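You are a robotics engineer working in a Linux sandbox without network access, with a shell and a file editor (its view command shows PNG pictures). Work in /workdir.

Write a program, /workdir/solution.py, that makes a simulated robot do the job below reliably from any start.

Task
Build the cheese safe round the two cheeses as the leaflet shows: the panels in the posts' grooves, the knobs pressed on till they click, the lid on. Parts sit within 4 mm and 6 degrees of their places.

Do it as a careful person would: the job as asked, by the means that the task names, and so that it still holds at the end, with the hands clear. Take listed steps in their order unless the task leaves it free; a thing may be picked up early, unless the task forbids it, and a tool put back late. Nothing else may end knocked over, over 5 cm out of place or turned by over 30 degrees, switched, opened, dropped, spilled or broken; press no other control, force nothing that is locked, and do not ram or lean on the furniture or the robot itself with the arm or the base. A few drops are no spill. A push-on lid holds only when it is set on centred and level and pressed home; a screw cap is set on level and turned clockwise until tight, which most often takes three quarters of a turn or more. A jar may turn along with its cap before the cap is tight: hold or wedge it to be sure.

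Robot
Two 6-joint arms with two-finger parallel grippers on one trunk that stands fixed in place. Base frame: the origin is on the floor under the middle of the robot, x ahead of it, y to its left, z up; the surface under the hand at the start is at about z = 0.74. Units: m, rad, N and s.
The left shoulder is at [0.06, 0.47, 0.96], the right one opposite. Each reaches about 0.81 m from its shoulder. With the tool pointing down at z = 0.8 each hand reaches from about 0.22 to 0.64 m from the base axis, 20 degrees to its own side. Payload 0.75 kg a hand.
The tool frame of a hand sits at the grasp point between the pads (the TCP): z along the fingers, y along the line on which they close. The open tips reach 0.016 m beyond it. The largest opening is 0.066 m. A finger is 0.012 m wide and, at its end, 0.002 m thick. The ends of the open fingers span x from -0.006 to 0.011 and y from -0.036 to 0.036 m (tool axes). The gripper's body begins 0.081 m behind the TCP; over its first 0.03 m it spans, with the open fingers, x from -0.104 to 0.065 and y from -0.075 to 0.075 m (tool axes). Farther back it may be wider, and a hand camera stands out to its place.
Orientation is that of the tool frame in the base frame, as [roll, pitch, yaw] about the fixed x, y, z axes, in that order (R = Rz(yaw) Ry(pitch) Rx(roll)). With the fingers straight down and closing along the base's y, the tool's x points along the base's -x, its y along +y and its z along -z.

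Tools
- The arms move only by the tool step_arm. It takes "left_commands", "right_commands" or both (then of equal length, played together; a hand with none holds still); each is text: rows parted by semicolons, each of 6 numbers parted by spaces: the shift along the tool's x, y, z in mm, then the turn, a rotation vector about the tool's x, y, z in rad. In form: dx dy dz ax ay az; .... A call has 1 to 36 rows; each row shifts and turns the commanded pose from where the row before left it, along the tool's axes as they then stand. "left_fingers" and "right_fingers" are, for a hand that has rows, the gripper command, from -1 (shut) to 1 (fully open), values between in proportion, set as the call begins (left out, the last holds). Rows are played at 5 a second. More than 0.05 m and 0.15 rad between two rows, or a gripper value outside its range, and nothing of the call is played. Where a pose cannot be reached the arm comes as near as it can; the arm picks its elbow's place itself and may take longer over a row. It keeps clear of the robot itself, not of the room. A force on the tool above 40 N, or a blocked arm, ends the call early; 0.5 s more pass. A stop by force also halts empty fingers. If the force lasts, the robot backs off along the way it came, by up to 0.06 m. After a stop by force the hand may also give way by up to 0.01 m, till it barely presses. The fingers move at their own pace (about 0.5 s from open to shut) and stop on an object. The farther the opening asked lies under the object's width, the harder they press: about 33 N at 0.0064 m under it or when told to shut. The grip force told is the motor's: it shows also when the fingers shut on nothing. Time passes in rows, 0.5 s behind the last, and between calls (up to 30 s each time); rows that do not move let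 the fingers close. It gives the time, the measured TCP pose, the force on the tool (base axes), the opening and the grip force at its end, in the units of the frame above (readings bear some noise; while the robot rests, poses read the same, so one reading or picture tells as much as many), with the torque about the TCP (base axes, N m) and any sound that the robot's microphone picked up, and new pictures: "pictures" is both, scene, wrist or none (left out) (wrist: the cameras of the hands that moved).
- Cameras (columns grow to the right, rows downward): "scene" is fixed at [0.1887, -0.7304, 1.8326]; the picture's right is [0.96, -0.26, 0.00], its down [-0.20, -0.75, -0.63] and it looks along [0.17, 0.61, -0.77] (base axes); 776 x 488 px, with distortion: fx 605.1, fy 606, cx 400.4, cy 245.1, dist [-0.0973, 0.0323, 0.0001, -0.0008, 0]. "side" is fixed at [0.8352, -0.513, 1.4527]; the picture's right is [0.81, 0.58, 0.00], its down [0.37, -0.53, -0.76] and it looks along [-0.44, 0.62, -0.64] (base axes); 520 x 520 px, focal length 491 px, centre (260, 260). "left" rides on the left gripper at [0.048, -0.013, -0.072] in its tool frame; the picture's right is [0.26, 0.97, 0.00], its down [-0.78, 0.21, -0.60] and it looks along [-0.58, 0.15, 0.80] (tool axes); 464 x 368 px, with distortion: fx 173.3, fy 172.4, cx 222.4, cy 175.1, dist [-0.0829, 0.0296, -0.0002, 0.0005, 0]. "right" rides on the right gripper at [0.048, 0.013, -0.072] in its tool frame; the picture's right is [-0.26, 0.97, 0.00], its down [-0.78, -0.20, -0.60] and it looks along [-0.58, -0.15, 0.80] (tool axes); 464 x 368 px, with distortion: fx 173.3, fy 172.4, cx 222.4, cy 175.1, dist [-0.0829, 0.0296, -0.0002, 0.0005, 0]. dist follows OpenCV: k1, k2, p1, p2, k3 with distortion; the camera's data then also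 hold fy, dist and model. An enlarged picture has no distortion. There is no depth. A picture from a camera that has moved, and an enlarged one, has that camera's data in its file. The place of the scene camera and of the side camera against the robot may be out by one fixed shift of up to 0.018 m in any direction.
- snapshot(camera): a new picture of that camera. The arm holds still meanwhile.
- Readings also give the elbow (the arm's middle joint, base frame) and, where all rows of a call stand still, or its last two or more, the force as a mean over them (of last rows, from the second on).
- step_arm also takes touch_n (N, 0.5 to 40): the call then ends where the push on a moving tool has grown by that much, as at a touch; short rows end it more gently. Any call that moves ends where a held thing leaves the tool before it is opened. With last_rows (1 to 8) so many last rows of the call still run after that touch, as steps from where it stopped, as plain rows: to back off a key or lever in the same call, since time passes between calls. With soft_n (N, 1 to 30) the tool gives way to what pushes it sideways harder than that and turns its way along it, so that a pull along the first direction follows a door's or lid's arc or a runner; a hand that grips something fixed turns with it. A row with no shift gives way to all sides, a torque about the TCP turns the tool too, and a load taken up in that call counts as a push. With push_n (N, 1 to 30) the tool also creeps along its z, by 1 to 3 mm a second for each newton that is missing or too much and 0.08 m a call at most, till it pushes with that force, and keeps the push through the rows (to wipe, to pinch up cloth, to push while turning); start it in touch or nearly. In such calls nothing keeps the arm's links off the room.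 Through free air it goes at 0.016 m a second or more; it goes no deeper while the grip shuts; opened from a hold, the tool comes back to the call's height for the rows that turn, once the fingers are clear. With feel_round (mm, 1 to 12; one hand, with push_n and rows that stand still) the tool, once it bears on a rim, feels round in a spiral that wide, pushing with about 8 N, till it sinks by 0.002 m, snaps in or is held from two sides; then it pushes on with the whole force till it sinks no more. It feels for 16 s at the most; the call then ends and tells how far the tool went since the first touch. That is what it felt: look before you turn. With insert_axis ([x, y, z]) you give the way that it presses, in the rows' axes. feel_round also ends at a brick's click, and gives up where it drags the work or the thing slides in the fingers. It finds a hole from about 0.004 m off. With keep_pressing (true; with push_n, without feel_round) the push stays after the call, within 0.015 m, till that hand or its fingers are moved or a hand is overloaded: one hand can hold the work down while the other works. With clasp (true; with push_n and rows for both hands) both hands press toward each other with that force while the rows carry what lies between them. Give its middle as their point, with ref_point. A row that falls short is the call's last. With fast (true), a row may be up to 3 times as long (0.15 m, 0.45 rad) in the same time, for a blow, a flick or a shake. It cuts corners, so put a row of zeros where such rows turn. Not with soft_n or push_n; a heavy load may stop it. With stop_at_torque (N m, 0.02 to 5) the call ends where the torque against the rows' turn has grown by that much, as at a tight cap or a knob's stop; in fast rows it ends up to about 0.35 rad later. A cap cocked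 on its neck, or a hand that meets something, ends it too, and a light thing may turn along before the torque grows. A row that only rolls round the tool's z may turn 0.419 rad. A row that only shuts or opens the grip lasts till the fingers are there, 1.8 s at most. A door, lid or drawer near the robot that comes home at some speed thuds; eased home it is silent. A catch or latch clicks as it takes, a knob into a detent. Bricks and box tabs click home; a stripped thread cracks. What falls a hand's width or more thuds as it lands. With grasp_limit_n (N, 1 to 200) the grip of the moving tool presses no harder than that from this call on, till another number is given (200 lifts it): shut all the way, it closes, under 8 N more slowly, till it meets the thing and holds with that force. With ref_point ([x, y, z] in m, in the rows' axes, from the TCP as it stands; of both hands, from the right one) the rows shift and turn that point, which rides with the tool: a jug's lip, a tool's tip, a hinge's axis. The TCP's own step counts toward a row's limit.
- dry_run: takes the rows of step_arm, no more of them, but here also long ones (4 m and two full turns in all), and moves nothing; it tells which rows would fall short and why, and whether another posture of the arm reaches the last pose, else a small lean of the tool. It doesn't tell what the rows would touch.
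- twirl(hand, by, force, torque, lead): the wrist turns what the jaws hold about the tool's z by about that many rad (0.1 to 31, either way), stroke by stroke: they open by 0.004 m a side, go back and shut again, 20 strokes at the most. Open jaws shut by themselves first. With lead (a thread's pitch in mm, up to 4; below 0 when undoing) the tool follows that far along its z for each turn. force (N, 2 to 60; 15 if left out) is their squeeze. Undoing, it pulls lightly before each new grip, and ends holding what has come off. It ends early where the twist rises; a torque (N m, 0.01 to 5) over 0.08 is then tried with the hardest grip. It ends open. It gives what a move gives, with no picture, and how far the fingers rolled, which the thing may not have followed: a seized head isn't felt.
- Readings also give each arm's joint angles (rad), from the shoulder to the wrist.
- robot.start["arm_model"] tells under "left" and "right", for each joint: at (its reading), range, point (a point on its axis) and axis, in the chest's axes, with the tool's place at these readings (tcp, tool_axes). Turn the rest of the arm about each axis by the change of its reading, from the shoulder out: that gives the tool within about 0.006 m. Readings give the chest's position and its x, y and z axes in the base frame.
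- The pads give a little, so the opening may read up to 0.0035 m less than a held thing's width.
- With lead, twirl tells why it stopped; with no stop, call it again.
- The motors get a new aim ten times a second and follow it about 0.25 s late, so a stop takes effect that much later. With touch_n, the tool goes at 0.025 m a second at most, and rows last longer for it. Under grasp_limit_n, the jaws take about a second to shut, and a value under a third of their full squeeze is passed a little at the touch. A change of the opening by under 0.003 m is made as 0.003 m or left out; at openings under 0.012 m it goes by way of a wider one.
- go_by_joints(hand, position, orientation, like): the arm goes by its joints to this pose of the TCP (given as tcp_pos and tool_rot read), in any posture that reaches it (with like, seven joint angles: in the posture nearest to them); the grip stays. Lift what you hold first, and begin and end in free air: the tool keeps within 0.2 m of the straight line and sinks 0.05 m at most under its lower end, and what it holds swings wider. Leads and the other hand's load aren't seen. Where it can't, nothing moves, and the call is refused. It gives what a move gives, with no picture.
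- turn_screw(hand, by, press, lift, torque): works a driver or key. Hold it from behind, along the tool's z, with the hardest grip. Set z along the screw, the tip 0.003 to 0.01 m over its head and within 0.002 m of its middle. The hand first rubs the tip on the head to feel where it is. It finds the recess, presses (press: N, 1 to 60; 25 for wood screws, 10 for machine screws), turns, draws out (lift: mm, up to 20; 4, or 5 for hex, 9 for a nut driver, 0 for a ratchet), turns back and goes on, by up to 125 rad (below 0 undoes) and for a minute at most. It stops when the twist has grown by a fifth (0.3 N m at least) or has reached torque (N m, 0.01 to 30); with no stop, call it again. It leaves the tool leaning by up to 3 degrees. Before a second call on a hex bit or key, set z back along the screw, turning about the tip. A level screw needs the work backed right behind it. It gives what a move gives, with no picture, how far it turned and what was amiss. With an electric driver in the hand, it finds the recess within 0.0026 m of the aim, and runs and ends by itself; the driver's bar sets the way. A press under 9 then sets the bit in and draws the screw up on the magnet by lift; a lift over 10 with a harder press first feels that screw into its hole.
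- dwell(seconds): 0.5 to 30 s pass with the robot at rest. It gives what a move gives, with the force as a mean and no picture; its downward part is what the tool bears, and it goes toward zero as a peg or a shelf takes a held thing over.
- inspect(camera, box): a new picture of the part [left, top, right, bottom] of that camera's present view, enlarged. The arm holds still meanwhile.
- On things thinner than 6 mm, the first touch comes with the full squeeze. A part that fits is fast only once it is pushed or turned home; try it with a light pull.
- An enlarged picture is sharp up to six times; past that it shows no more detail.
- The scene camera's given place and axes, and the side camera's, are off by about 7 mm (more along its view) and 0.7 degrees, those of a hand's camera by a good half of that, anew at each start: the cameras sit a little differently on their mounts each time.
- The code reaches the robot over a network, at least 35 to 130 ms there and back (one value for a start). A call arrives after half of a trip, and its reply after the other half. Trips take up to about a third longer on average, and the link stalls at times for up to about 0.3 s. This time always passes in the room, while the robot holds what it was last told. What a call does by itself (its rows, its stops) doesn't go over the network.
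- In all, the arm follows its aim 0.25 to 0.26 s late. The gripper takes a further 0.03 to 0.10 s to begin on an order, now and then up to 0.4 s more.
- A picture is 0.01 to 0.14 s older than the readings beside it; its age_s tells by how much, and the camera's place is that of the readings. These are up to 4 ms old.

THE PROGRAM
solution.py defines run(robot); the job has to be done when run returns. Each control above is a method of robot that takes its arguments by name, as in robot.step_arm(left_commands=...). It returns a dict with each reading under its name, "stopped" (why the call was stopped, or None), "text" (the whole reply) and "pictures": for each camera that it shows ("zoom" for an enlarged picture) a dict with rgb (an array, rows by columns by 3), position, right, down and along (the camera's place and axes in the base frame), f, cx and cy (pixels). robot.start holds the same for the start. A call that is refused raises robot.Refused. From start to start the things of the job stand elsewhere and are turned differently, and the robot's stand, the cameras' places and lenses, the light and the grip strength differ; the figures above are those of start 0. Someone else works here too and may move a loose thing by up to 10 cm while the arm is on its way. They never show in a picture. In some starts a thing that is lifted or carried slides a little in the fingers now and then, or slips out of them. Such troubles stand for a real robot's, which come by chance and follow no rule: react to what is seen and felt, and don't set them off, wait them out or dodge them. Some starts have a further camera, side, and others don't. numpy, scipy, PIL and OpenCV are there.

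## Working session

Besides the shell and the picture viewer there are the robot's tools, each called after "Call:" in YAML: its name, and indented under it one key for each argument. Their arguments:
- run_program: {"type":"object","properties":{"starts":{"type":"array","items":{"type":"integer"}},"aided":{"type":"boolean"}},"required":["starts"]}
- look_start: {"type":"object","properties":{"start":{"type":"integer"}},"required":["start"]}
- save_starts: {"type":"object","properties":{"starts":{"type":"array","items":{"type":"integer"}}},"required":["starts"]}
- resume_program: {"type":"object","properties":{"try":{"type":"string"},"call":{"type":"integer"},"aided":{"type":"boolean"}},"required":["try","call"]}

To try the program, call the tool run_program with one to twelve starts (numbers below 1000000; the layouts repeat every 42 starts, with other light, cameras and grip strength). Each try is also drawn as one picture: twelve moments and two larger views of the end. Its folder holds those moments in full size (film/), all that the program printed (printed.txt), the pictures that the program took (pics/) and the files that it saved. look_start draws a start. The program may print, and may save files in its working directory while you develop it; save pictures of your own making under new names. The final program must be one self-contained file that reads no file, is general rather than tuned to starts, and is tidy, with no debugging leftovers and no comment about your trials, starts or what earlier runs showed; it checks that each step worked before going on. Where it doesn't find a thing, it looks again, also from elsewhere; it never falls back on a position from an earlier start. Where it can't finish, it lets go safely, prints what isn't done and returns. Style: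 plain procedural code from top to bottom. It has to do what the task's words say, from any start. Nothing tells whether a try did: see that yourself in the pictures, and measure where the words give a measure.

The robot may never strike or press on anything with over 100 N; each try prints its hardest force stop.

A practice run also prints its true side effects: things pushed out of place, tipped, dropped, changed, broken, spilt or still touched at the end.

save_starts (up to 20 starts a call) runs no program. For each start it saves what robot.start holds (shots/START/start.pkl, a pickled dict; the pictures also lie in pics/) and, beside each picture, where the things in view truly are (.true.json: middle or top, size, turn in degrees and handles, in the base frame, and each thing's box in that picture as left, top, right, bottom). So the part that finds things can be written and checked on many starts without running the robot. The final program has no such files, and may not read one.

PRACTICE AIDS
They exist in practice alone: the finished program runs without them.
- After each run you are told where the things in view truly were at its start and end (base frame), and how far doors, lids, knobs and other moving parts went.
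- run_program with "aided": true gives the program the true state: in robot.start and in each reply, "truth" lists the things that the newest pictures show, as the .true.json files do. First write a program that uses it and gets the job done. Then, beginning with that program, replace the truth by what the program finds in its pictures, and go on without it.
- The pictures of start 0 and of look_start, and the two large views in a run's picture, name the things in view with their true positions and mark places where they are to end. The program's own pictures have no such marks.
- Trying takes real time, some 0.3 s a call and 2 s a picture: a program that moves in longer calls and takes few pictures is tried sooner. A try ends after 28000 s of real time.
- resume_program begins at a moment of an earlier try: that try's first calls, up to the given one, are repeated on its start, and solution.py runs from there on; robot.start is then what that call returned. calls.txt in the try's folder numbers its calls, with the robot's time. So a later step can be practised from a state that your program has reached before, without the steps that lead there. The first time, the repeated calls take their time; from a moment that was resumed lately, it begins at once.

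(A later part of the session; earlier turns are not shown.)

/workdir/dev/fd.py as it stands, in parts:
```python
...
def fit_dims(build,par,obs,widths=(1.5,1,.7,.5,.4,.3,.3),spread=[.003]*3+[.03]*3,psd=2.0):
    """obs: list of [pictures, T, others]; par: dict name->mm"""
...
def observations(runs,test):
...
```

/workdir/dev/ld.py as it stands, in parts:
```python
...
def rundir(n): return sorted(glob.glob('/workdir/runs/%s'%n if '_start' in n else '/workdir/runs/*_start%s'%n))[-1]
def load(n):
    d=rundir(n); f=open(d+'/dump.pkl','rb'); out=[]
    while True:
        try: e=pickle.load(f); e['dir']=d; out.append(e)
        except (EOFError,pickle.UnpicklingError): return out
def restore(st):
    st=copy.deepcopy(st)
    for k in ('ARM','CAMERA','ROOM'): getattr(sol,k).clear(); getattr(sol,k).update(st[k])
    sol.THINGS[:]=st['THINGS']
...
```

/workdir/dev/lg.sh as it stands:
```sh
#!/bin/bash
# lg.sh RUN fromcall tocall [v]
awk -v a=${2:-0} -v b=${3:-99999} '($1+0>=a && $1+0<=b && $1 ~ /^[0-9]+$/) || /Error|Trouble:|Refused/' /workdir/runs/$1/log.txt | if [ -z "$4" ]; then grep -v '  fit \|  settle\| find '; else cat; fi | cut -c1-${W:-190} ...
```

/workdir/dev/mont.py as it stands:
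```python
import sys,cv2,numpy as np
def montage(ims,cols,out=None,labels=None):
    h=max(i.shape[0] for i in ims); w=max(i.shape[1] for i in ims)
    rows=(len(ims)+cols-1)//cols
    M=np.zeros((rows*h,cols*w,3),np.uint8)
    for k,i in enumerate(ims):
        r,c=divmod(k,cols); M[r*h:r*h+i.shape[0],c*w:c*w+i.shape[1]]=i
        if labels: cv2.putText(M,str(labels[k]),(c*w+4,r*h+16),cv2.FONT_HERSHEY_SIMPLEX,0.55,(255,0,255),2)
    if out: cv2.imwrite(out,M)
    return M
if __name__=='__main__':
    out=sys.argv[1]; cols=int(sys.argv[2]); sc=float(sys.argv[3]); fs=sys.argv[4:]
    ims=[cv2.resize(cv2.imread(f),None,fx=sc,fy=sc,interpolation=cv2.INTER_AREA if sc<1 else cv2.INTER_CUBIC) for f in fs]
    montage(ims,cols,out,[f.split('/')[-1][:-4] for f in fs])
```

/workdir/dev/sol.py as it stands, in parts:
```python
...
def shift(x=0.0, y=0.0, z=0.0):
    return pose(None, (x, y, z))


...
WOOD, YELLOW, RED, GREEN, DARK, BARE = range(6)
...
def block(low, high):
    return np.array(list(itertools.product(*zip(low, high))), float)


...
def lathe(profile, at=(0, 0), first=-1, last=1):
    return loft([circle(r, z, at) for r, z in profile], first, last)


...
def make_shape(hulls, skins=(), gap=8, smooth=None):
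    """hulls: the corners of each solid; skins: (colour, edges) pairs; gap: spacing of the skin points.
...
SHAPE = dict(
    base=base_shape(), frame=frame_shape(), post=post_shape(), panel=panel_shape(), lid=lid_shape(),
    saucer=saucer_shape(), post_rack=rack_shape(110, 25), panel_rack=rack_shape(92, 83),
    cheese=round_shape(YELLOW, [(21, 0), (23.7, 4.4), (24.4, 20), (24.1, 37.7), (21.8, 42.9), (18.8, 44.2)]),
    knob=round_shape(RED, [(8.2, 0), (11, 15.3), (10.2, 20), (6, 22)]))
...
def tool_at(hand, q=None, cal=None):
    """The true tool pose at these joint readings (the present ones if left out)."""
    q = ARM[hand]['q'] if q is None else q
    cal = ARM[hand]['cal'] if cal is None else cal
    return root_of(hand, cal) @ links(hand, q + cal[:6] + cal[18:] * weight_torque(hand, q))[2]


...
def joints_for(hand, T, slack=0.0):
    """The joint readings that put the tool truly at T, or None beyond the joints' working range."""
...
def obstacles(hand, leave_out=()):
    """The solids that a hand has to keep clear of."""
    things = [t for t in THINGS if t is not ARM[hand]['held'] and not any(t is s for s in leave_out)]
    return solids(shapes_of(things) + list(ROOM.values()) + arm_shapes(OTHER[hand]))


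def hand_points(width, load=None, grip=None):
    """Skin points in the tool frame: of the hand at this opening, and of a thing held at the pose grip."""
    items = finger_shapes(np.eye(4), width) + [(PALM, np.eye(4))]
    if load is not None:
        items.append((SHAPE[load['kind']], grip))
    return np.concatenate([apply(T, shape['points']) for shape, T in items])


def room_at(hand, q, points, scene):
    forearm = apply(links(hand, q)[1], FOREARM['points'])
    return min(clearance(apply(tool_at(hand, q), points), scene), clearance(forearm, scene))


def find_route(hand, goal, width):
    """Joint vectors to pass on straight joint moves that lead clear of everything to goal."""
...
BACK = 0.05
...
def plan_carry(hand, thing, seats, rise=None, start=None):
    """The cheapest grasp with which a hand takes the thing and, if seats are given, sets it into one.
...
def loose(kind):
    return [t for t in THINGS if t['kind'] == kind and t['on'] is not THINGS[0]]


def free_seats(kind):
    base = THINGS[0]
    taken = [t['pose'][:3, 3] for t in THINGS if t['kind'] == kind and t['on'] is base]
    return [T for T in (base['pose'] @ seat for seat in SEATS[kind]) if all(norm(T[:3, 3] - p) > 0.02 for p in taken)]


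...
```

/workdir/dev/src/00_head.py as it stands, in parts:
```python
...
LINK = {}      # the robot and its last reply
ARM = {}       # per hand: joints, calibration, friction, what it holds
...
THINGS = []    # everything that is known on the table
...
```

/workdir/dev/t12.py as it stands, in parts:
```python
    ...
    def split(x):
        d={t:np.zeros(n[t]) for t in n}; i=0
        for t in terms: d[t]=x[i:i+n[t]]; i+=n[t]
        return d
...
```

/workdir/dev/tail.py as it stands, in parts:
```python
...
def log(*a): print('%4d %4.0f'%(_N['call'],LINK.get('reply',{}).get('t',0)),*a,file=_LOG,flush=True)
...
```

Call:
run_program:
  starts: [5,31]
  aided: true

```text
start 5: the program ran to its end; ended at 650 s after 414 calls; force stops 0; side effects: none; picture: runs/013_start5/film.png
truly, at the start (base frame, m): cheese safe base middle [0.44, 0.05, 0.754], turned -90.0 degrees; grooved corner post middle [0.335, 0.382, 0.823], turned -96.0 degrees; grooved corner post middle [0.329, 0.326, 0.823], turned 174.0 degrees; grooved corner post middle [0.323, 0.271, 0.823], turned 174.0 degrees; grooved corner post middle [0.317, 0.215, 0.823], turned -6.0 degrees; gauze panel middle [0.278, -0.166, 0.802], turned -90.0 degrees; gauze panel middle [0.32, -0.165, 0.802], turned -90.0 degrees; gauze panel middle [0.362, -0.165, 0.802], turned -90.0 degrees; gauze panel middle [0.404, -0.165, 0.802], turned -90.0 degrees; small clay saucer middle [0.293, 0.484, 0.75], turned -83.0 degrees; small hard cheese middle [0.343, -0.451, 0.762], turned -128.0 degrees; small clay saucer middle [0.455, 0.507, 0.75], turned 29.0 degrees; small hard cheese middle [0.314, -0.328, 0.762], turned 105.0 degrees; top frame middle [0.537, 0.325, 0.746], turned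 -87.0 degrees; green safe lid middle [0.578, -0.289, 0.758], turned 169.0 degrees; red corner knob middle [0.627, 0.109, 0.751], turned 167.0 degrees
truly, at the end (base frame, m): cheese safe base middle [0.334, 0.063, 0.754], turned -90.0 degrees; grooved corner post middle [0.335, 0.382, 0.823], turned -96.0 degrees; grooved corner post middle [0.329, 0.326, 0.823], turned 174.0 degrees; grooved corner post middle [0.323, 0.271, 0.823], turned 174.0 degrees; grooved corner post middle [0.317, 0.215, 0.823], turned -6.0 degrees; gauze panel middle [0.278, -0.166, 0.802], turned -90.0 degrees; gauze panel middle [0.32, -0.165, 0.802], turned -90.0 degrees; gauze panel middle [0.362, -0.165, 0.802], turned -90.0 degrees; gauze panel middle [0.404, -0.165, 0.802], turned -90.0 degrees; small clay saucer middle [0.303, 0.095, 0.76], turned 107.0 degrees; small hard cheese middle [0.304, 0.094, 0.777], turned 40.0 degrees; small clay saucer middle [0.365, 0.032, 0.76], turned 35.0 degrees; small hard cheese middle [0.364, 0.032, 0.777], turned 34.0 degrees; top frame middle [0.537, 0.325, 0.746], turned -87.0 degrees; green safe lid middle [0.578, -0.289, 0.758], turned 169.0 degrees; red corner knob middle [0.627, 0.109, 0.751], turned 167.0 degrees
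EXC Trouble('no free way for the left arm')

start 31: the program ran to its end; ended at 649 s after 392 calls; force stops 0; side effects: none; picture: runs/013_start31/film.png
truly, at the start (base frame, m): cheese safe base middle [0.428, 0.08, 0.754], turned -93.0 degrees; grooved corner post middle [0.326, 0.423, 0.823], turned -89.0 degrees; grooved corner post middle [0.327, 0.367, 0.823], turned -179.0 degrees; grooved corner post middle [0.328, 0.311, 0.823], turned -179.0 degrees; grooved corner post middle [0.329, 0.255, 0.823], turned 1.0 degrees; gauze panel middle [0.283, -0.159, 0.802], turned -93.0 degrees; gauze panel middle [0.325, -0.162, 0.802], turned -93.0 degrees; gauze panel middle [0.367, -0.164, 0.802], turned -93.0 degrees; gauze panel middle [0.409, -0.166, 0.802], turned -93.0 degrees; small clay saucer middle [0.337, 0.601, 0.75], turned -147.0 degrees; small hard cheese middle [0.523, -0.282, 0.762], turned -177.0 degrees; small clay saucer middle [0.577, 0.581, 0.75], turned 36.0 degrees; small hard cheese middle [0.302, -0.332, 0.762], turned -72.0 degrees; top frame middle [0.52, 0.365, 0.746], turned -86.0 degrees; green safe lid middle [0.53, -0.128, 0.758], turned -90.0 degrees; red corner knob middle [0.293, 0.118, 0.751], turned -101.0 degrees
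truly, at the end (base frame, m): cheese safe base middle [0.343, 0.089, 0.754], turned -94.0 degrees; grooved corner post middle [0.326, 0.423, 0.823], turned -89.0 degrees; grooved corner post middle [0.327, 0.367, 0.823], turned -179.0 degrees; grooved corner post middle [0.328, 0.311, 0.823], turned -179.0 degrees; grooved corner post middle [0.329, 0.255, 0.823], turned 1.0 degrees; gauze panel middle [0.283, -0.159, 0.802], turned -93.0 degrees; gauze panel middle [0.325, -0.162, 0.802], turned -93.0 degrees; gauze panel middle [0.367, -0.164, 0.802], turned -93.0 degrees; gauze panel middle [0.409, -0.166, 0.802], turned -93.0 degrees; small clay saucer middle [0.316, 0.123, 0.76], turned 95.0 degrees; small hard cheese middle [0.371, 0.054, 0.777], turned -131.0 degrees; small clay saucer middle [0.372, 0.055, 0.76], turned -17.0 degrees; small hard cheese middle [0.302, -0.332, 0.762], turned -72.0 degrees; top frame middle [0.52, 0.365, 0.746], turned -86.0 degrees; green safe lid middle [0.53, -0.128, 0.758], turned -90.0 degrees; red corner knob middle [0.465, 0.536, 0.751], turned -101.0 degrees
EXC Trouble('the cheese does not sit right')
```

```bash
cd /workdir/dev; ./lg.sh 013_start5 0 330 | grep -v 'grip moved\|closed'; ./lg.sh 013_start5 330 999 v | tail -42; echo; ./lg.sh 013_start31 355 999 v;  ./lg.sh 013_start31 | grep 'cal \|no sight\|seated'
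```

```text
 49 96 cal left 11 misfit 2.5
 53 103 cal left 12 misfit 2.4
 83 165 no sight right
 159 331 ===== saucer cpu 31 wall 202
 159 331 approach left saucer [466.4 493.4 739.6] tilt 17
 165 339 MOVED the saucer has moved
 165 339 approach left saucer [494.2 449.9 741.5] tilt 17
 175 350 lower 0.0 [-1.2 -0.8 -0.1 1.6 0.6 -0.6] F [-10.1 -1.1 4.1]
 185 358 set_into left
 203 379 lower 0.0 [ 0. -1. -2.3 6.4 1.4 3.2] F [-6.7 6.9 3.9]
 210 383 seated saucer [-0.3 0.2 0. 0. 0. 0. ]
 210 383 ===== saucer cpu 35 wall 245
 210 383 approach left saucer [302.7 474.4 740.4] tilt 22
 221 399 lower 0.0 [ 1.7 -0.7 -0.3 -1. -1.2 -0.2] F [3.5 0.9 4.6]
 231 407 set_into left
 250 433 lower 0.0 [ 1.1 1.2 -1.1 -2.6 1.9 1. ] F [ 1.4 -1.8 5.4]
 257 437 seated saucer [ 1.4 -1. 0. 0. 0. 0. ]
 257 437 ===== slide cpu 38 wall 290
 257 437 approach left knob [412.4 165.5 740.1] tilt 0
 266 455 lower 0.0 [ 0.7 -1.8 -0.9 8.7 4. 4.2] F [-0.7 1.7 4.1]
 275 462 set_down left [500. 480. 740.]
 281 474 lower 0.0 [-0.3 0.2 -2.7 -2.9 1.9 1.6] F [-3.9 0.7 10.5]
 285 479 approach left base [442. 36.7 738.6] tilt 30
 298 498 lower 0.0 [ 0.3 -0.6 0.4 2.2 3.9 3.1] F [-17.5 12.8 4.4]
 308 510 slid [ 1.3 -0.2 -1. -0.5 2.7 -3.1]
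 308 510 ===== cheese cpu 45 wall 342
 309 519 approach right cheese [ 306.5 -337.6 740. ] tilt 15
 317 530 lower 0.0 [ 0.2 -1.3 0.6 2.2 4.9 5.1] F [4.7 1.1 4.8]
 327 539 set_into right
<run_path>.Trouble: no free way for the left arm
 352 567 fit cheese 1 [349, 350, 351] m0.80 c0.79 n402 [-1.4 -0.7 2.5 55.7 41.5 16.3]
 352 567 seated cheese [-1.4 -0.7 0. 0. 0. 0. ]
 352 567 ===== cheese cpu 48 wall 385
 352 567 approach right cheese [ 333.5 -462.2 740.1] tilt 15
 356 580 fit cheese 1 [356] m0.88 c0.94 n243 [ 1.1 0.2 2.4 -0.9 -1.2 -0. ]
 359 584 settle [-0.2 1.1 0.1 -2.3 1. 1.3]
 361 584 fit cheese 1 [361] m0.87 c0.93 n246 [ 0.1 -0.3 1.9 -1.4 -0.8 0. ]
 363 587 lower 0.0 [ 1.4 0.6 0.1 -0.3 0.7 -1.6] F [1.6 2.3 4.7]
 365 589 settle [-0.3 0.6 0.2 -0.4 4.4 2.4]
 367 592 closed 47.1 22.7
 372 594 fit cheese 1 [370, 371, 372] m0.85 c0.84 n412 [ -0.7 1.6 0.4 -17.2 2.5 -0.8]
 372 594 grip moved 2.3 w 47.1
 372 594 set_into right
 379 610 fit base 4 [376, 377, 378, 379] m0.69 c0.71 n2034 [-0.5 -0.1 -0.6 -0.5 4.3 -0.9]
 379 610 fit cheese 1 [376, 377, 378] m0.89 c0.85 n312 [ 0.9 0.4 -0.5 16.3 -42.4 -11.1]
 379 610 grip moved 2.1 w 47.1
 381 613 settle [-0.1 -0.3 0.3 0.2 -0.9 0.8]
 386 614 fit base 4 [383, 384, 385, 386] m0.73 c0.69 n1837 [ 0.2 0.4 -0.7 -0.6 2.5 0.9]
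 386 614 fit cheese 1 [383, 384, 385] m0.86 c0.77 n320 [ -0.1 0. 0. -2.5 8.5 -13.5]
 386 614 grip moved 0.3 w 47.1
 386 614 settle [ 0. -0.2 0.2 -0.7 7.5 2.1]
 389 619 lower 0.0 [ 1.2 -0.4 -1.5 2.8 5.3 7.9] F [-1.6 -1.8 4.1]
 396 623 fit base 5 [393, 394, 395, 396] m0.72 c0.74 n1969 [-0.3 -0.6 -0.8 -0.8 -0.3 -0.6]
 396 623 fit cheese 1 [393, 394, 395] m0.74 c0.68 n364 [ -0.7 0.7 2.4 -41.8 -1.5 -1.9]
 396 623 seated cheese [-0.7 0.7 -0. -0. -0. 0. ]
 396 623 ===== post cpu 51 wall 427
 401 639 fit post_rack 5 [401] m0.83 c0.92 n656 [ 0.7 0.3 0.1 5. -1.6 4.1]
 402 639 fit post 1 [402] m0.90 c1.00 n380 [-0.1 -0.1 0.6 -2.1 -0.6 0.5]
 402 639 grooves 53.2 -97 [343.9 371.4]
 405 642 fit post_rack 5 [405] m0.83 c0.93 n378 [-0. -0.3 -0.6 2.8 -0.4 3. ]
 406 642 fit post 1 [406] m0.84 c0.98 n388 [-0.5 0.1 1.6 2.1 1.7 0.4]
 406 642 grooves 58.7 173 [336.9 316. ]
 409 646 fit post_rack 5 [409] m0.82 c0.93 n484 [-0. -0.3 -0.8 3.9 -0.8 -2.2]
 410 646 fit post 1 [410] m0.85 c0.99 n387 [-0.4 -0. 1.8 2.5 0.4 0.1]
 410 646 grooves 56.0 173 [329.7 260. ]
 413 649 fit post_rack 5 [413] m0.82 c0.98 n551 [ 0.2 0.4 -1.2 5.6 -1.2 1.9]
 414 649 fit post 1 [414] m0.78 c1.00 n393 [-0.1 -0.1 1.8 -0.1 -3.5 -1.4]
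 414 649 grooves 54.5 -7 [322.8 204.6]
 414 649 approach left post [322.8 204.6 762.1] tilt 0
 414 649 Traceback (most recent call last):
<run_path>.Trouble: no free way for the left arm
 414 649 ===== end cpu 54 wall 442

 356 612 fit cheese 1 [356] m0.91 c1.00 n232 [ 0.3 0.1 0.2 0.4 -1.3 0. ]
 358 614 lower 0.0 [ 2.1 -0.3 0.9 0.8 2.6 -1.9] F [-8.3 -4.6 2.9]
 360 616 settle [-0.7 0.5 0. -2.3 -0.5 1. ]
 362 619 closed 47.0 32.6
 366 622 fit cheese 1 [365, 366] m0.84 c0.99 n308 [ -1.5 -0.1 2.6 -22.2 -47.6 -6. ]
 366 622 grip moved 4.8 w 47.0
 366 622 set_into right
 371 630 fit base 3 [369, 370, 371] m0.70 c0.78 n1866 [-0.6 -0.1 -0.4 0.4 0.6 2. ]
 371 630 fit cheese 1 [369, 370] m0.80 c0.97 n295 [ 1.5 0.8 -1. 23.4 -45.3 -20.4]
 371 630 grip moved 3.1 w 47.0
 373 633 settle [ 0.3 -0.8 1.5 -1.8 -1.3 1.8]
 377 634 fit base 3 [375, 376, 377] m0.71 c0.80 n1566 [ 0.1 0.1 -0.6 1.2 -0.6 -1.1]
 377 634 fit cheese 1 [375, 376] m0.80 c0.97 n302 [-0.7 -0.4 0.6 -8.7 27.1 -6.5]
 377 634 grip moved 1.6 w 47.0
 382 639 settle [-0.7 -0.3 -0. -2.4 -0.9 -2. ]
 386 645 lower 0.0 [-0.4 -0.5 -1.9 -1.4 -3.1 2.4] F [2.4 4.2 2.7]
 392 649 fit base 4 [390, 391, 392] m0.75 c0.80 n1561 [ 0.1 -0.2 -0.5 1. -0.8 -0.1]
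 392 649 fit cheese 1 [390, 391] m0.85 c0.89 n353 [ -2.1 0.1 2.6 21.1 -30.1 3.7]
 392 649 Traceback (most recent call last):
<run_path>.Trouble: the cheese does not sit right
 392 649 ===== end cpu 55 wall 439
 49 93 cal left 11 misfit 1.4
 54 106 cal left 12 misfit 1.4
 101 190 cal right 11 misfit 1.1
 106 197 no sight side
 199 368 seated saucer [-0.5 0.6 -0. 0. 0. 0. ]
 239 417 seated saucer [-0.9 0.8 0. 0. 0. 0. ]
```

```bash
cd /workdir/dev; cat >> ld.py <<'E'
def ck(run,call=None):
    fs=sorted(glob.glob(rundir(run)+'/ck*.pkl'),key=lambda f:int(f.split('ck')[-1][:-4])); st=pickle.load(open(rundir(run)+'/ck%d.pkl'%call if call else fs[-1],'rb')); restore(st); LINK.update(st['LINK']); return st
E
cat > t29.py <<'E'
from fd import *
ck('013_start5'); seats=free_seats('post'); t=[t for t in THINGS if t['kind']=='post'][-1]
for t in loose('post'):
    c,g=plan_carry('left',t,seats); q=joints_for('left',t['pose']@g@shift(z=-BACK)); P=hand_points(.066); sc=obstacles('left')
    print(c,q,ARM['left']['q'],ARM['left']['width'],room_at('left',q,P,sc),room_at('left',ARM['left']['q'],P,sc),[round(room_at('left',ARM['left']['q']+(q-ARM['left']['q'])*s,P,sc),3) for s in np.linspace(0,1,8)])
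def che(r0,z1,r1,z2,r2,z3,r3,z4,r4):
    s=make_shape([block((0,0,-20),(1,1,-19))],[(YELLOW,lathe([(r0,0),(r1,z1),(r2,z2),(r3,z3),(r4,z4),(r4-3,z4+1.2)]))],smooth=YELLOW); s['planes']=SHAPE['cheese']['planes']; s['balls']=SHAPE['cheese']['balls']; return s
for run in ('013_start5','013_start31'):
  obs=observations([run],lambda e:e['items'][0][0]=='cheese' and e['gauge'] and len(e['pics'])>1)
  for sel in (obs[:4],obs[4:]):
    if sel: S=fit_dims(che,dict(r0=21,z1=4,r1=23.8,z2=20,r2=24.3,z3=38,r3=23.8,z4=42.5,r4=21.5),sel,spread=[.002,.002,.002,.05,.05,1e-4])
E
python t29.py; ./lg.sh 013_start5 0 160 v | grep find
```

```text
0.05829966682496068 [ 0.35 -0.06  2.15 -0.08  1.11 -1.37] [0.66 0.09 1.76 0.03 1.35 0.6 ] 0.0399 0.023999841764066776 0.03 [np.float64(0.03), np.float64(0.03), np.float64(0.03), np.float64(0.03), np.float64(0.03), np.float64(0.02), np.float64(0.03), np.float64(0.024)]
0.06192210599123689 [ 0.52 -0.02  2.09 -0.08  1.12 -1.19] [0.66 0.09 1.76 0.03 1.35 0.6 ] 0.0399 0.023999848802582657 0.03 [np.float64(0.03), np.float64(0.03), np.float64(0.03), np.float64(0.03), np.float64(0.029), np.float64(0.02), np.float64(0.028), np.float64(0.024)]
0.05745035463031843 [ 0.67  0.06  2.   -0.08  1.14 -1.04] [0.66 0.09 1.76 0.03 1.35 0.6 ] 0.0399 0.023999860875683066 0.03 [np.float64(0.03), np.float64(0.03), np.float64(0.03), np.float64(0.03), np.float64(0.03), np.float64(0.03), np.float64(0.028), np.float64(0.024)]
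0.0399649675330042 [ 0.8   0.15  1.87 -0.07  1.17 -0.92] [0.66 0.09 1.76 0.03 1.35 0.6 ] 0.0399 0.02399988075108972 0.03 [np.float64(0.03), np.float64(0.03), np.float64(0.03), np.float64(0.03), np.float64(0.03), np.float64(0.021), np.float64(0.026), np.float64(0.024)]
{'r0': 21.87, 'z1': 3.12, 'r1': 23.52, 'z2': 19.93, 'r2': 24.21, 'z3': 36.19, 'r3': 24.32, 'z4': 42.12, 'r4': 21.84} [0.42 0.65 0.1  1.81 0.1  0.72 0.12 0.61 0.15] match/colour [0.82 0.82]
{'r0': 22.01, 'z1': 3.1, 'r1': 23.64, 'z2': 20.08, 'r2': 24.08, 'z3': 35.95, 'r3': 24.36, 'z4': 41.71, 'r4': 21.59} [0.37 0.6  0.1  2.   0.11 0.64 0.11 0.61 0.33] match/colour [0.85 0.78]
{'r0': 20.15, 'z1': 5.82, 'r1': 23.31, 'z2': 19.86, 'r2': 24.07, 'z3': 38.35, 'r3': 24.01, 'z4': 43.86, 'r4': 21.11} [0.53 0.59 0.12 1.71 0.1  0.63 0.14 0.61 0.22] match/colour [0.87 0.95]
 123 241 find frame 0.77 [544.3 309.4 740.4] 1.7
 123 241 find lid 0.69 [ 572.1 -305. 737.8] 77.8
 123 241 find panel_rack 0.28 [ 336.8 -175.8 739.9] -90.9
 123 241 find post_rack 0.24 [332.5 287.8 739.8] -97.6
 123 241 find saucer 0.53 [466.4 493.4 739.6] 0.0
 123 241 find saucer 0.33 [302.7 474.4 740.4] 0.0
 123 241 find cheese 0.63 [ 333.5 -462.2 740.1] -0.0
 123 241 find cheese 0.47 [ 306.5 -337.6 740. ] -0.0
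 123 241 find knob 0.00 [ 0. 0. 740.] 0.0
 123 241 find knob 0.00 [ 0. 0. 740.] 0.0
 123 241 find knob 0.00 [ 0. 0. 740.] 0.0
 123 241 find knob 0.00 [ 0. 0. 740.] 0.0
 141 288 find knob 0.76 [412.4 165.5 740.1] -0.0
 141 288 find knob 0.75 [630. 91.3 740. ] -0.0
 141 288 find knob 0.73 [621.8 41.5 740. ] 0.0
 141 288 find knob 0.00 [ 0. 0. 740.] 0.0
 159 331 find knob 0.20 [330.6 477.9 739.9] -0.0
```

```bash
cd /workdir/dev; cat > t29.py <<'E'
from fd import *
ck('013_start5'); seats=free_seats('post'); t=loose('post')[-1]
c,g=plan_carry('left',t,seats); q=joints_for('left',t['pose']@g@shift(z=-BACK)); P=hand_points(.04); sc=obstacles('left')
print(room_at('left',q,P,sc)); T=tool_at('left',q)
for dz in (0,.01,.02,.04,.06,.1,.15):
    q2=joints_for('left',shift(z=dz)@T); print(dz,q2,room_at('left',q2,P,sc))
try: print(find_route('left',q,.04))
except Trouble as e: print(e)
print(joints_for('left',shift(z=.1)@tool_at('left'))); grep=open(rundir('013_start5')+'/log.txt').read(); print(grep[grep.index('Traceback'):][:1500])
E
python t29.py | grep -v '~~\|\^\^'
```

```text
0.016205436955054664
0 [ 0.8   0.15  1.87 -0.07  1.17 -0.92] 0.01620539591043929
0.01 [ 0.8   0.14  1.85 -0.07  1.2  -0.92] 0.01629931619024433
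0.02 [ 0.8   0.13  1.83 -0.07  1.23 -0.92] 0.02399975755456707
0.04 [ 0.8   0.11  1.79 -0.07  1.3  -0.92] 0.03
0.06 [ 0.8   0.09  1.75 -0.07  1.36 -0.92] 0.03
0.1 [ 0.8   0.06  1.64 -0.07  1.49 -0.92] 0.03
0.15 [ 0.8   0.05  1.49 -0.07  1.66 -0.92] 0.03
no free way for the left arm
[0.66 0.06 1.47 0.03 1.67 0.63]
Traceback (most recent call last):
  File "solution.py", line 1799, in run
    try: f(robot)
  File "solution.py", line 1817, in run
    try: build_in(kind); break
  File "solution.py", line 1733, in build_in
    pick(hand, thing, grasp)
  File "solution.py", line 1549, in pick
    approach(hand, thing, grasp)
  File "solution.py", line 1763, in g
    r=f(*a,**k)
  File "solution.py", line 1496, in approach
    travel(hand, thing['pose'] @ grasp @ shift(z=-BACK), size_of(thing, 'opening'))
  File "solution.py", line 856, in travel
    route = np.array([arm['q']] + find_route(hand, goal, max(arm['width'], fingers or 0)))
  File "solution.py", line 848, in find_route
    raise Trouble('no free way for the %s arm' % hand)
<run_path>.Trouble: no free way for the left arm

 414  649 ===== end cpu 54 wall 442
```

```bash
cd /workdir && wc -l dev/src/* && cat dev/build.py dev/x_a.py dev/tail.py
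```

```text
   29 dev/src/00_head.py
   69 dev/src/10_geometry.py
  192 dev/src/20_shapes.py
  116 dev/src/30_arm.py
  189 dev/src/40_vision.py
   85 dev/src/45_search.py
  179 dev/src/50_motion.py
  157 dev/src/60_calibrate.py
  125 dev/src/65_things.py
  224 dev/src/70_plan.py
   86 dev/src/75_measure.py
  182 dev/src/80_skills.py
   77 dev/src/90_job.py
 1710 total
import glob,sys
src='\n\n'.join(open(f).read().rstrip()+'\n' for f in sorted(glob.glob('/workdir/dev/src/[0-9]*.py')))
open('/workdir/dev/sol.py','w').write(src)
if len(sys.argv)>1 and sys.argv[1]!='final': src+='\n\n'+open('/workdir/dev/tail.py').read()+'\n'+open('/workdir/dev/'+sys.argv[1]).read()
open('/workdir/solution.py','w').write(src)
print(len(src.splitlines()),'lines')
RES=None
@guarded
def run(robot):
    if RES: resume(robot,*RES)
    else:
        set_up(Rec(robot)); survey(*calibrate())
    _N['verbose']=True
    for kind in SEATS:
        if kind=='cheese' and 'slid' not in LINK:
            checkpoint('slide'); move_base(); LINK['slid']=1
        while loose(kind):
            checkpoint(kind)
            for k in range(3):
                try: build_in(kind); break
                except Moved as e: log('MOVED',e)
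# ======== development tail (not part of the final program)
import pickle, time, sys, copy, os, traceback
np.set_printoptions(linewidth=200,suppress=True,precision=1)
_LOG=open('log.txt','a'); _DUMP=open('dump.pkl','ab'); _N=dict(call=0,pic=0,t0=time.time(),truth={},depth=0)
def log(*a): print('%4d %4.0f'%(_N['call'],LINK.get('reply',{}).get('t',0)),*a,file=_LOG,flush=True)
def dump(tag,**kw): pickle.dump(dict(tag=tag,call=_N['call'],**kw),_DUMP); _DUMP.flush()
def slim(p):
    if p is None: return None
    return dict(name=p['name'],id=p.get('id'),lens=p['lens'],pose=p['pose'],q=p['q'],robot=[T for s,T in p['robot']])
class Rec:
    def __init__(s,r): s._r=r; s.start=r.start; s.Refused=r.Refused
    def __getattr__(s,n):
        f=getattr(s._r,n)
        def g(**kw):
            try: r=f(**kw)
            except s.Refused as e: log('   ! refused',n,str(e)[:300]); raise
            _N['call']+=1
            if r.get('truth'): _N['truth']=r['truth']
            extra=[l for l in r['text'].split('\n') if l and not l.startswith(('t:','left_','right_','chest','left joints','right joints'))] if n not in('snapshot','inspect') else []
            if r.get('stopped') or extra: log('   !',n,r.get('stopped'),'|',' / '.join(extra)[:400],[k for k in r if not k.startswith(('left_','right_','chest')) and k not in('t','text','stopped','pictures','truth')])
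            return r
        return g
def wrap(name,after=None,before=None):
    f=globals()[name]
    def g(*a,**k):
        if before: before(*a,**k)
        r=f(*a,**k)
        if after: after(r,*a,**k)
        return r
    globals()[name]=g
def _pic(p,*a,**k):
    if p is None: return
    _N['pic']+=1; p['id']=_N['call']; cv2.imwrite('p%04d.png'%p['id'],p['rgb'][:,:,::-1],[cv2.IMWRITE_PNG_COMPRESSION,1]); dump('pic',pic=slim(p),truth=_N['truth'],things=copy.deepcopy(THINGS),width={h:ARM[h]['width'] for h in HANDS})
wrap('take_picture',_pic)
_KIND={id(v):k for k,v in SHAPE.items()}
def _fit(r,items,pictures,frame,spread,others=(),widths=None,gauge=None):
    dump('fit',items=[(_KIND[id(s)],T) for s,T in items],pics=[slim(p) for p in pictures],frame=frame,spread=spread,others=[(_KIND[id(s)],T) for s,T in others],widths=widths,gauge=gauge,res=r)
    if _N.get('verbose'): log('      fit',_KIND[id(items[0][0])],len(items),[p['id'] for p in pictures],'m%.2f c%.2f n%d'%(r['match'],r['colour'],r['count']),untwist(inv(frame)@r['motion']@frame)*1000)
wrap('fit_edges',_fit)
def state(): return copy.deepcopy(dict(ARM=ARM,CAMERA=CAMERA,THINGS=THINGS,ROOM=ROOM,LINK={k:v for k,v in LINK.items() if k not in('robot','reply')}))
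def checkpoint(tag=''): pickle.dump(state(),open('ck%d.pkl'%_N['call'],'wb')); log('=====',tag,'cpu %.0f wall %.0f'%(time.process_time(),time.time()-_N['t0']))
def resume(robot,folder,call):
    st=pickle.load(open('/workdir/runs/%s/ck%d.pkl'%(folder,call),'rb')); _N['call']=call
    for k in('ARM','CAMERA','ROOM','LINK'): globals()[k].update(st[k])
    THINGS[:]=st['THINGS']; LINK['robot']=Rec(robot); LINK['reply']=robot.start
def _err(h,T): return untwist(inv(T)@tool_at(h))*1000
def _gr(g): return 'tilt %.0f'%np.degrees(np.arccos(-g[2,2]))
wrap('solve_calibration',lambda r,h,s,*a:log('cal',h,len(s),'misfit %.1f'%r[1]) if len(s)>10 else 0)
wrap('base_sighting',lambda r,n,*a:r is None and log('no sight',n))
wrap('find_group',lambda r,things,*a:log('find',things[0]['kind'],'%.2f'%r,things[0]['pose'][:3,3]*1000,'%.1f'%np.degrees(yaw_of(things[0]['pose']))))
wrap('settle',lambda r,h,T,*a,**k:log('    settle',_err(h,T)))
wrap('lower',lambda r,h,T,*a,**k:log('    lower %.1f'%(r*1000),_err(h,T),'F',np.array(LINK['reply'][h+'_contact_force'])))
wrap('approach',None,lambda h,t,g:log('  approach',h,t['kind'],t['pose'][:3,3]*1000,_gr(g)))
wrap('close_on',lambda r,h,t:log('  closed %.1f'%(ARM[h]['width']*1000),LINK['reply'][h+'_gripper_force']))
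wrap('measure_grip',lambda r,h,p:log('    grip moved %.1f w %.1f'%(r*1000,ARM[h]['width']*1000)))
wrap('set_into',None,lambda h,s:log('  set_into',h))
wrap('set_down',None,lambda h,T:log('  set_down',h,T[:3,3]*1000))
wrap('check_seat',lambda r,h,t,s:log('  seated',t['kind'],untwist(inv(THINGS[0]['pose']@s)@t['pose'])*1000))
wrap('turn_to_grooves',lambda r,p,*a:log('  grooves %.1f'%r,'%.0f'%np.degrees(yaw_of(p['pose'])),p['pose'][:2,3]*1000))
wrap('slide_base',lambda r,h,g,s:log('  slid',untwist(inv(s)@THINGS[0]['pose'])*1000))
def guarded(f):
    def run(robot):
        try: f(robot)
        except Exception as e: log(traceback.format_exc()); print('EXC',repr(e)[:200])
        checkpoint('end')
    return run
```

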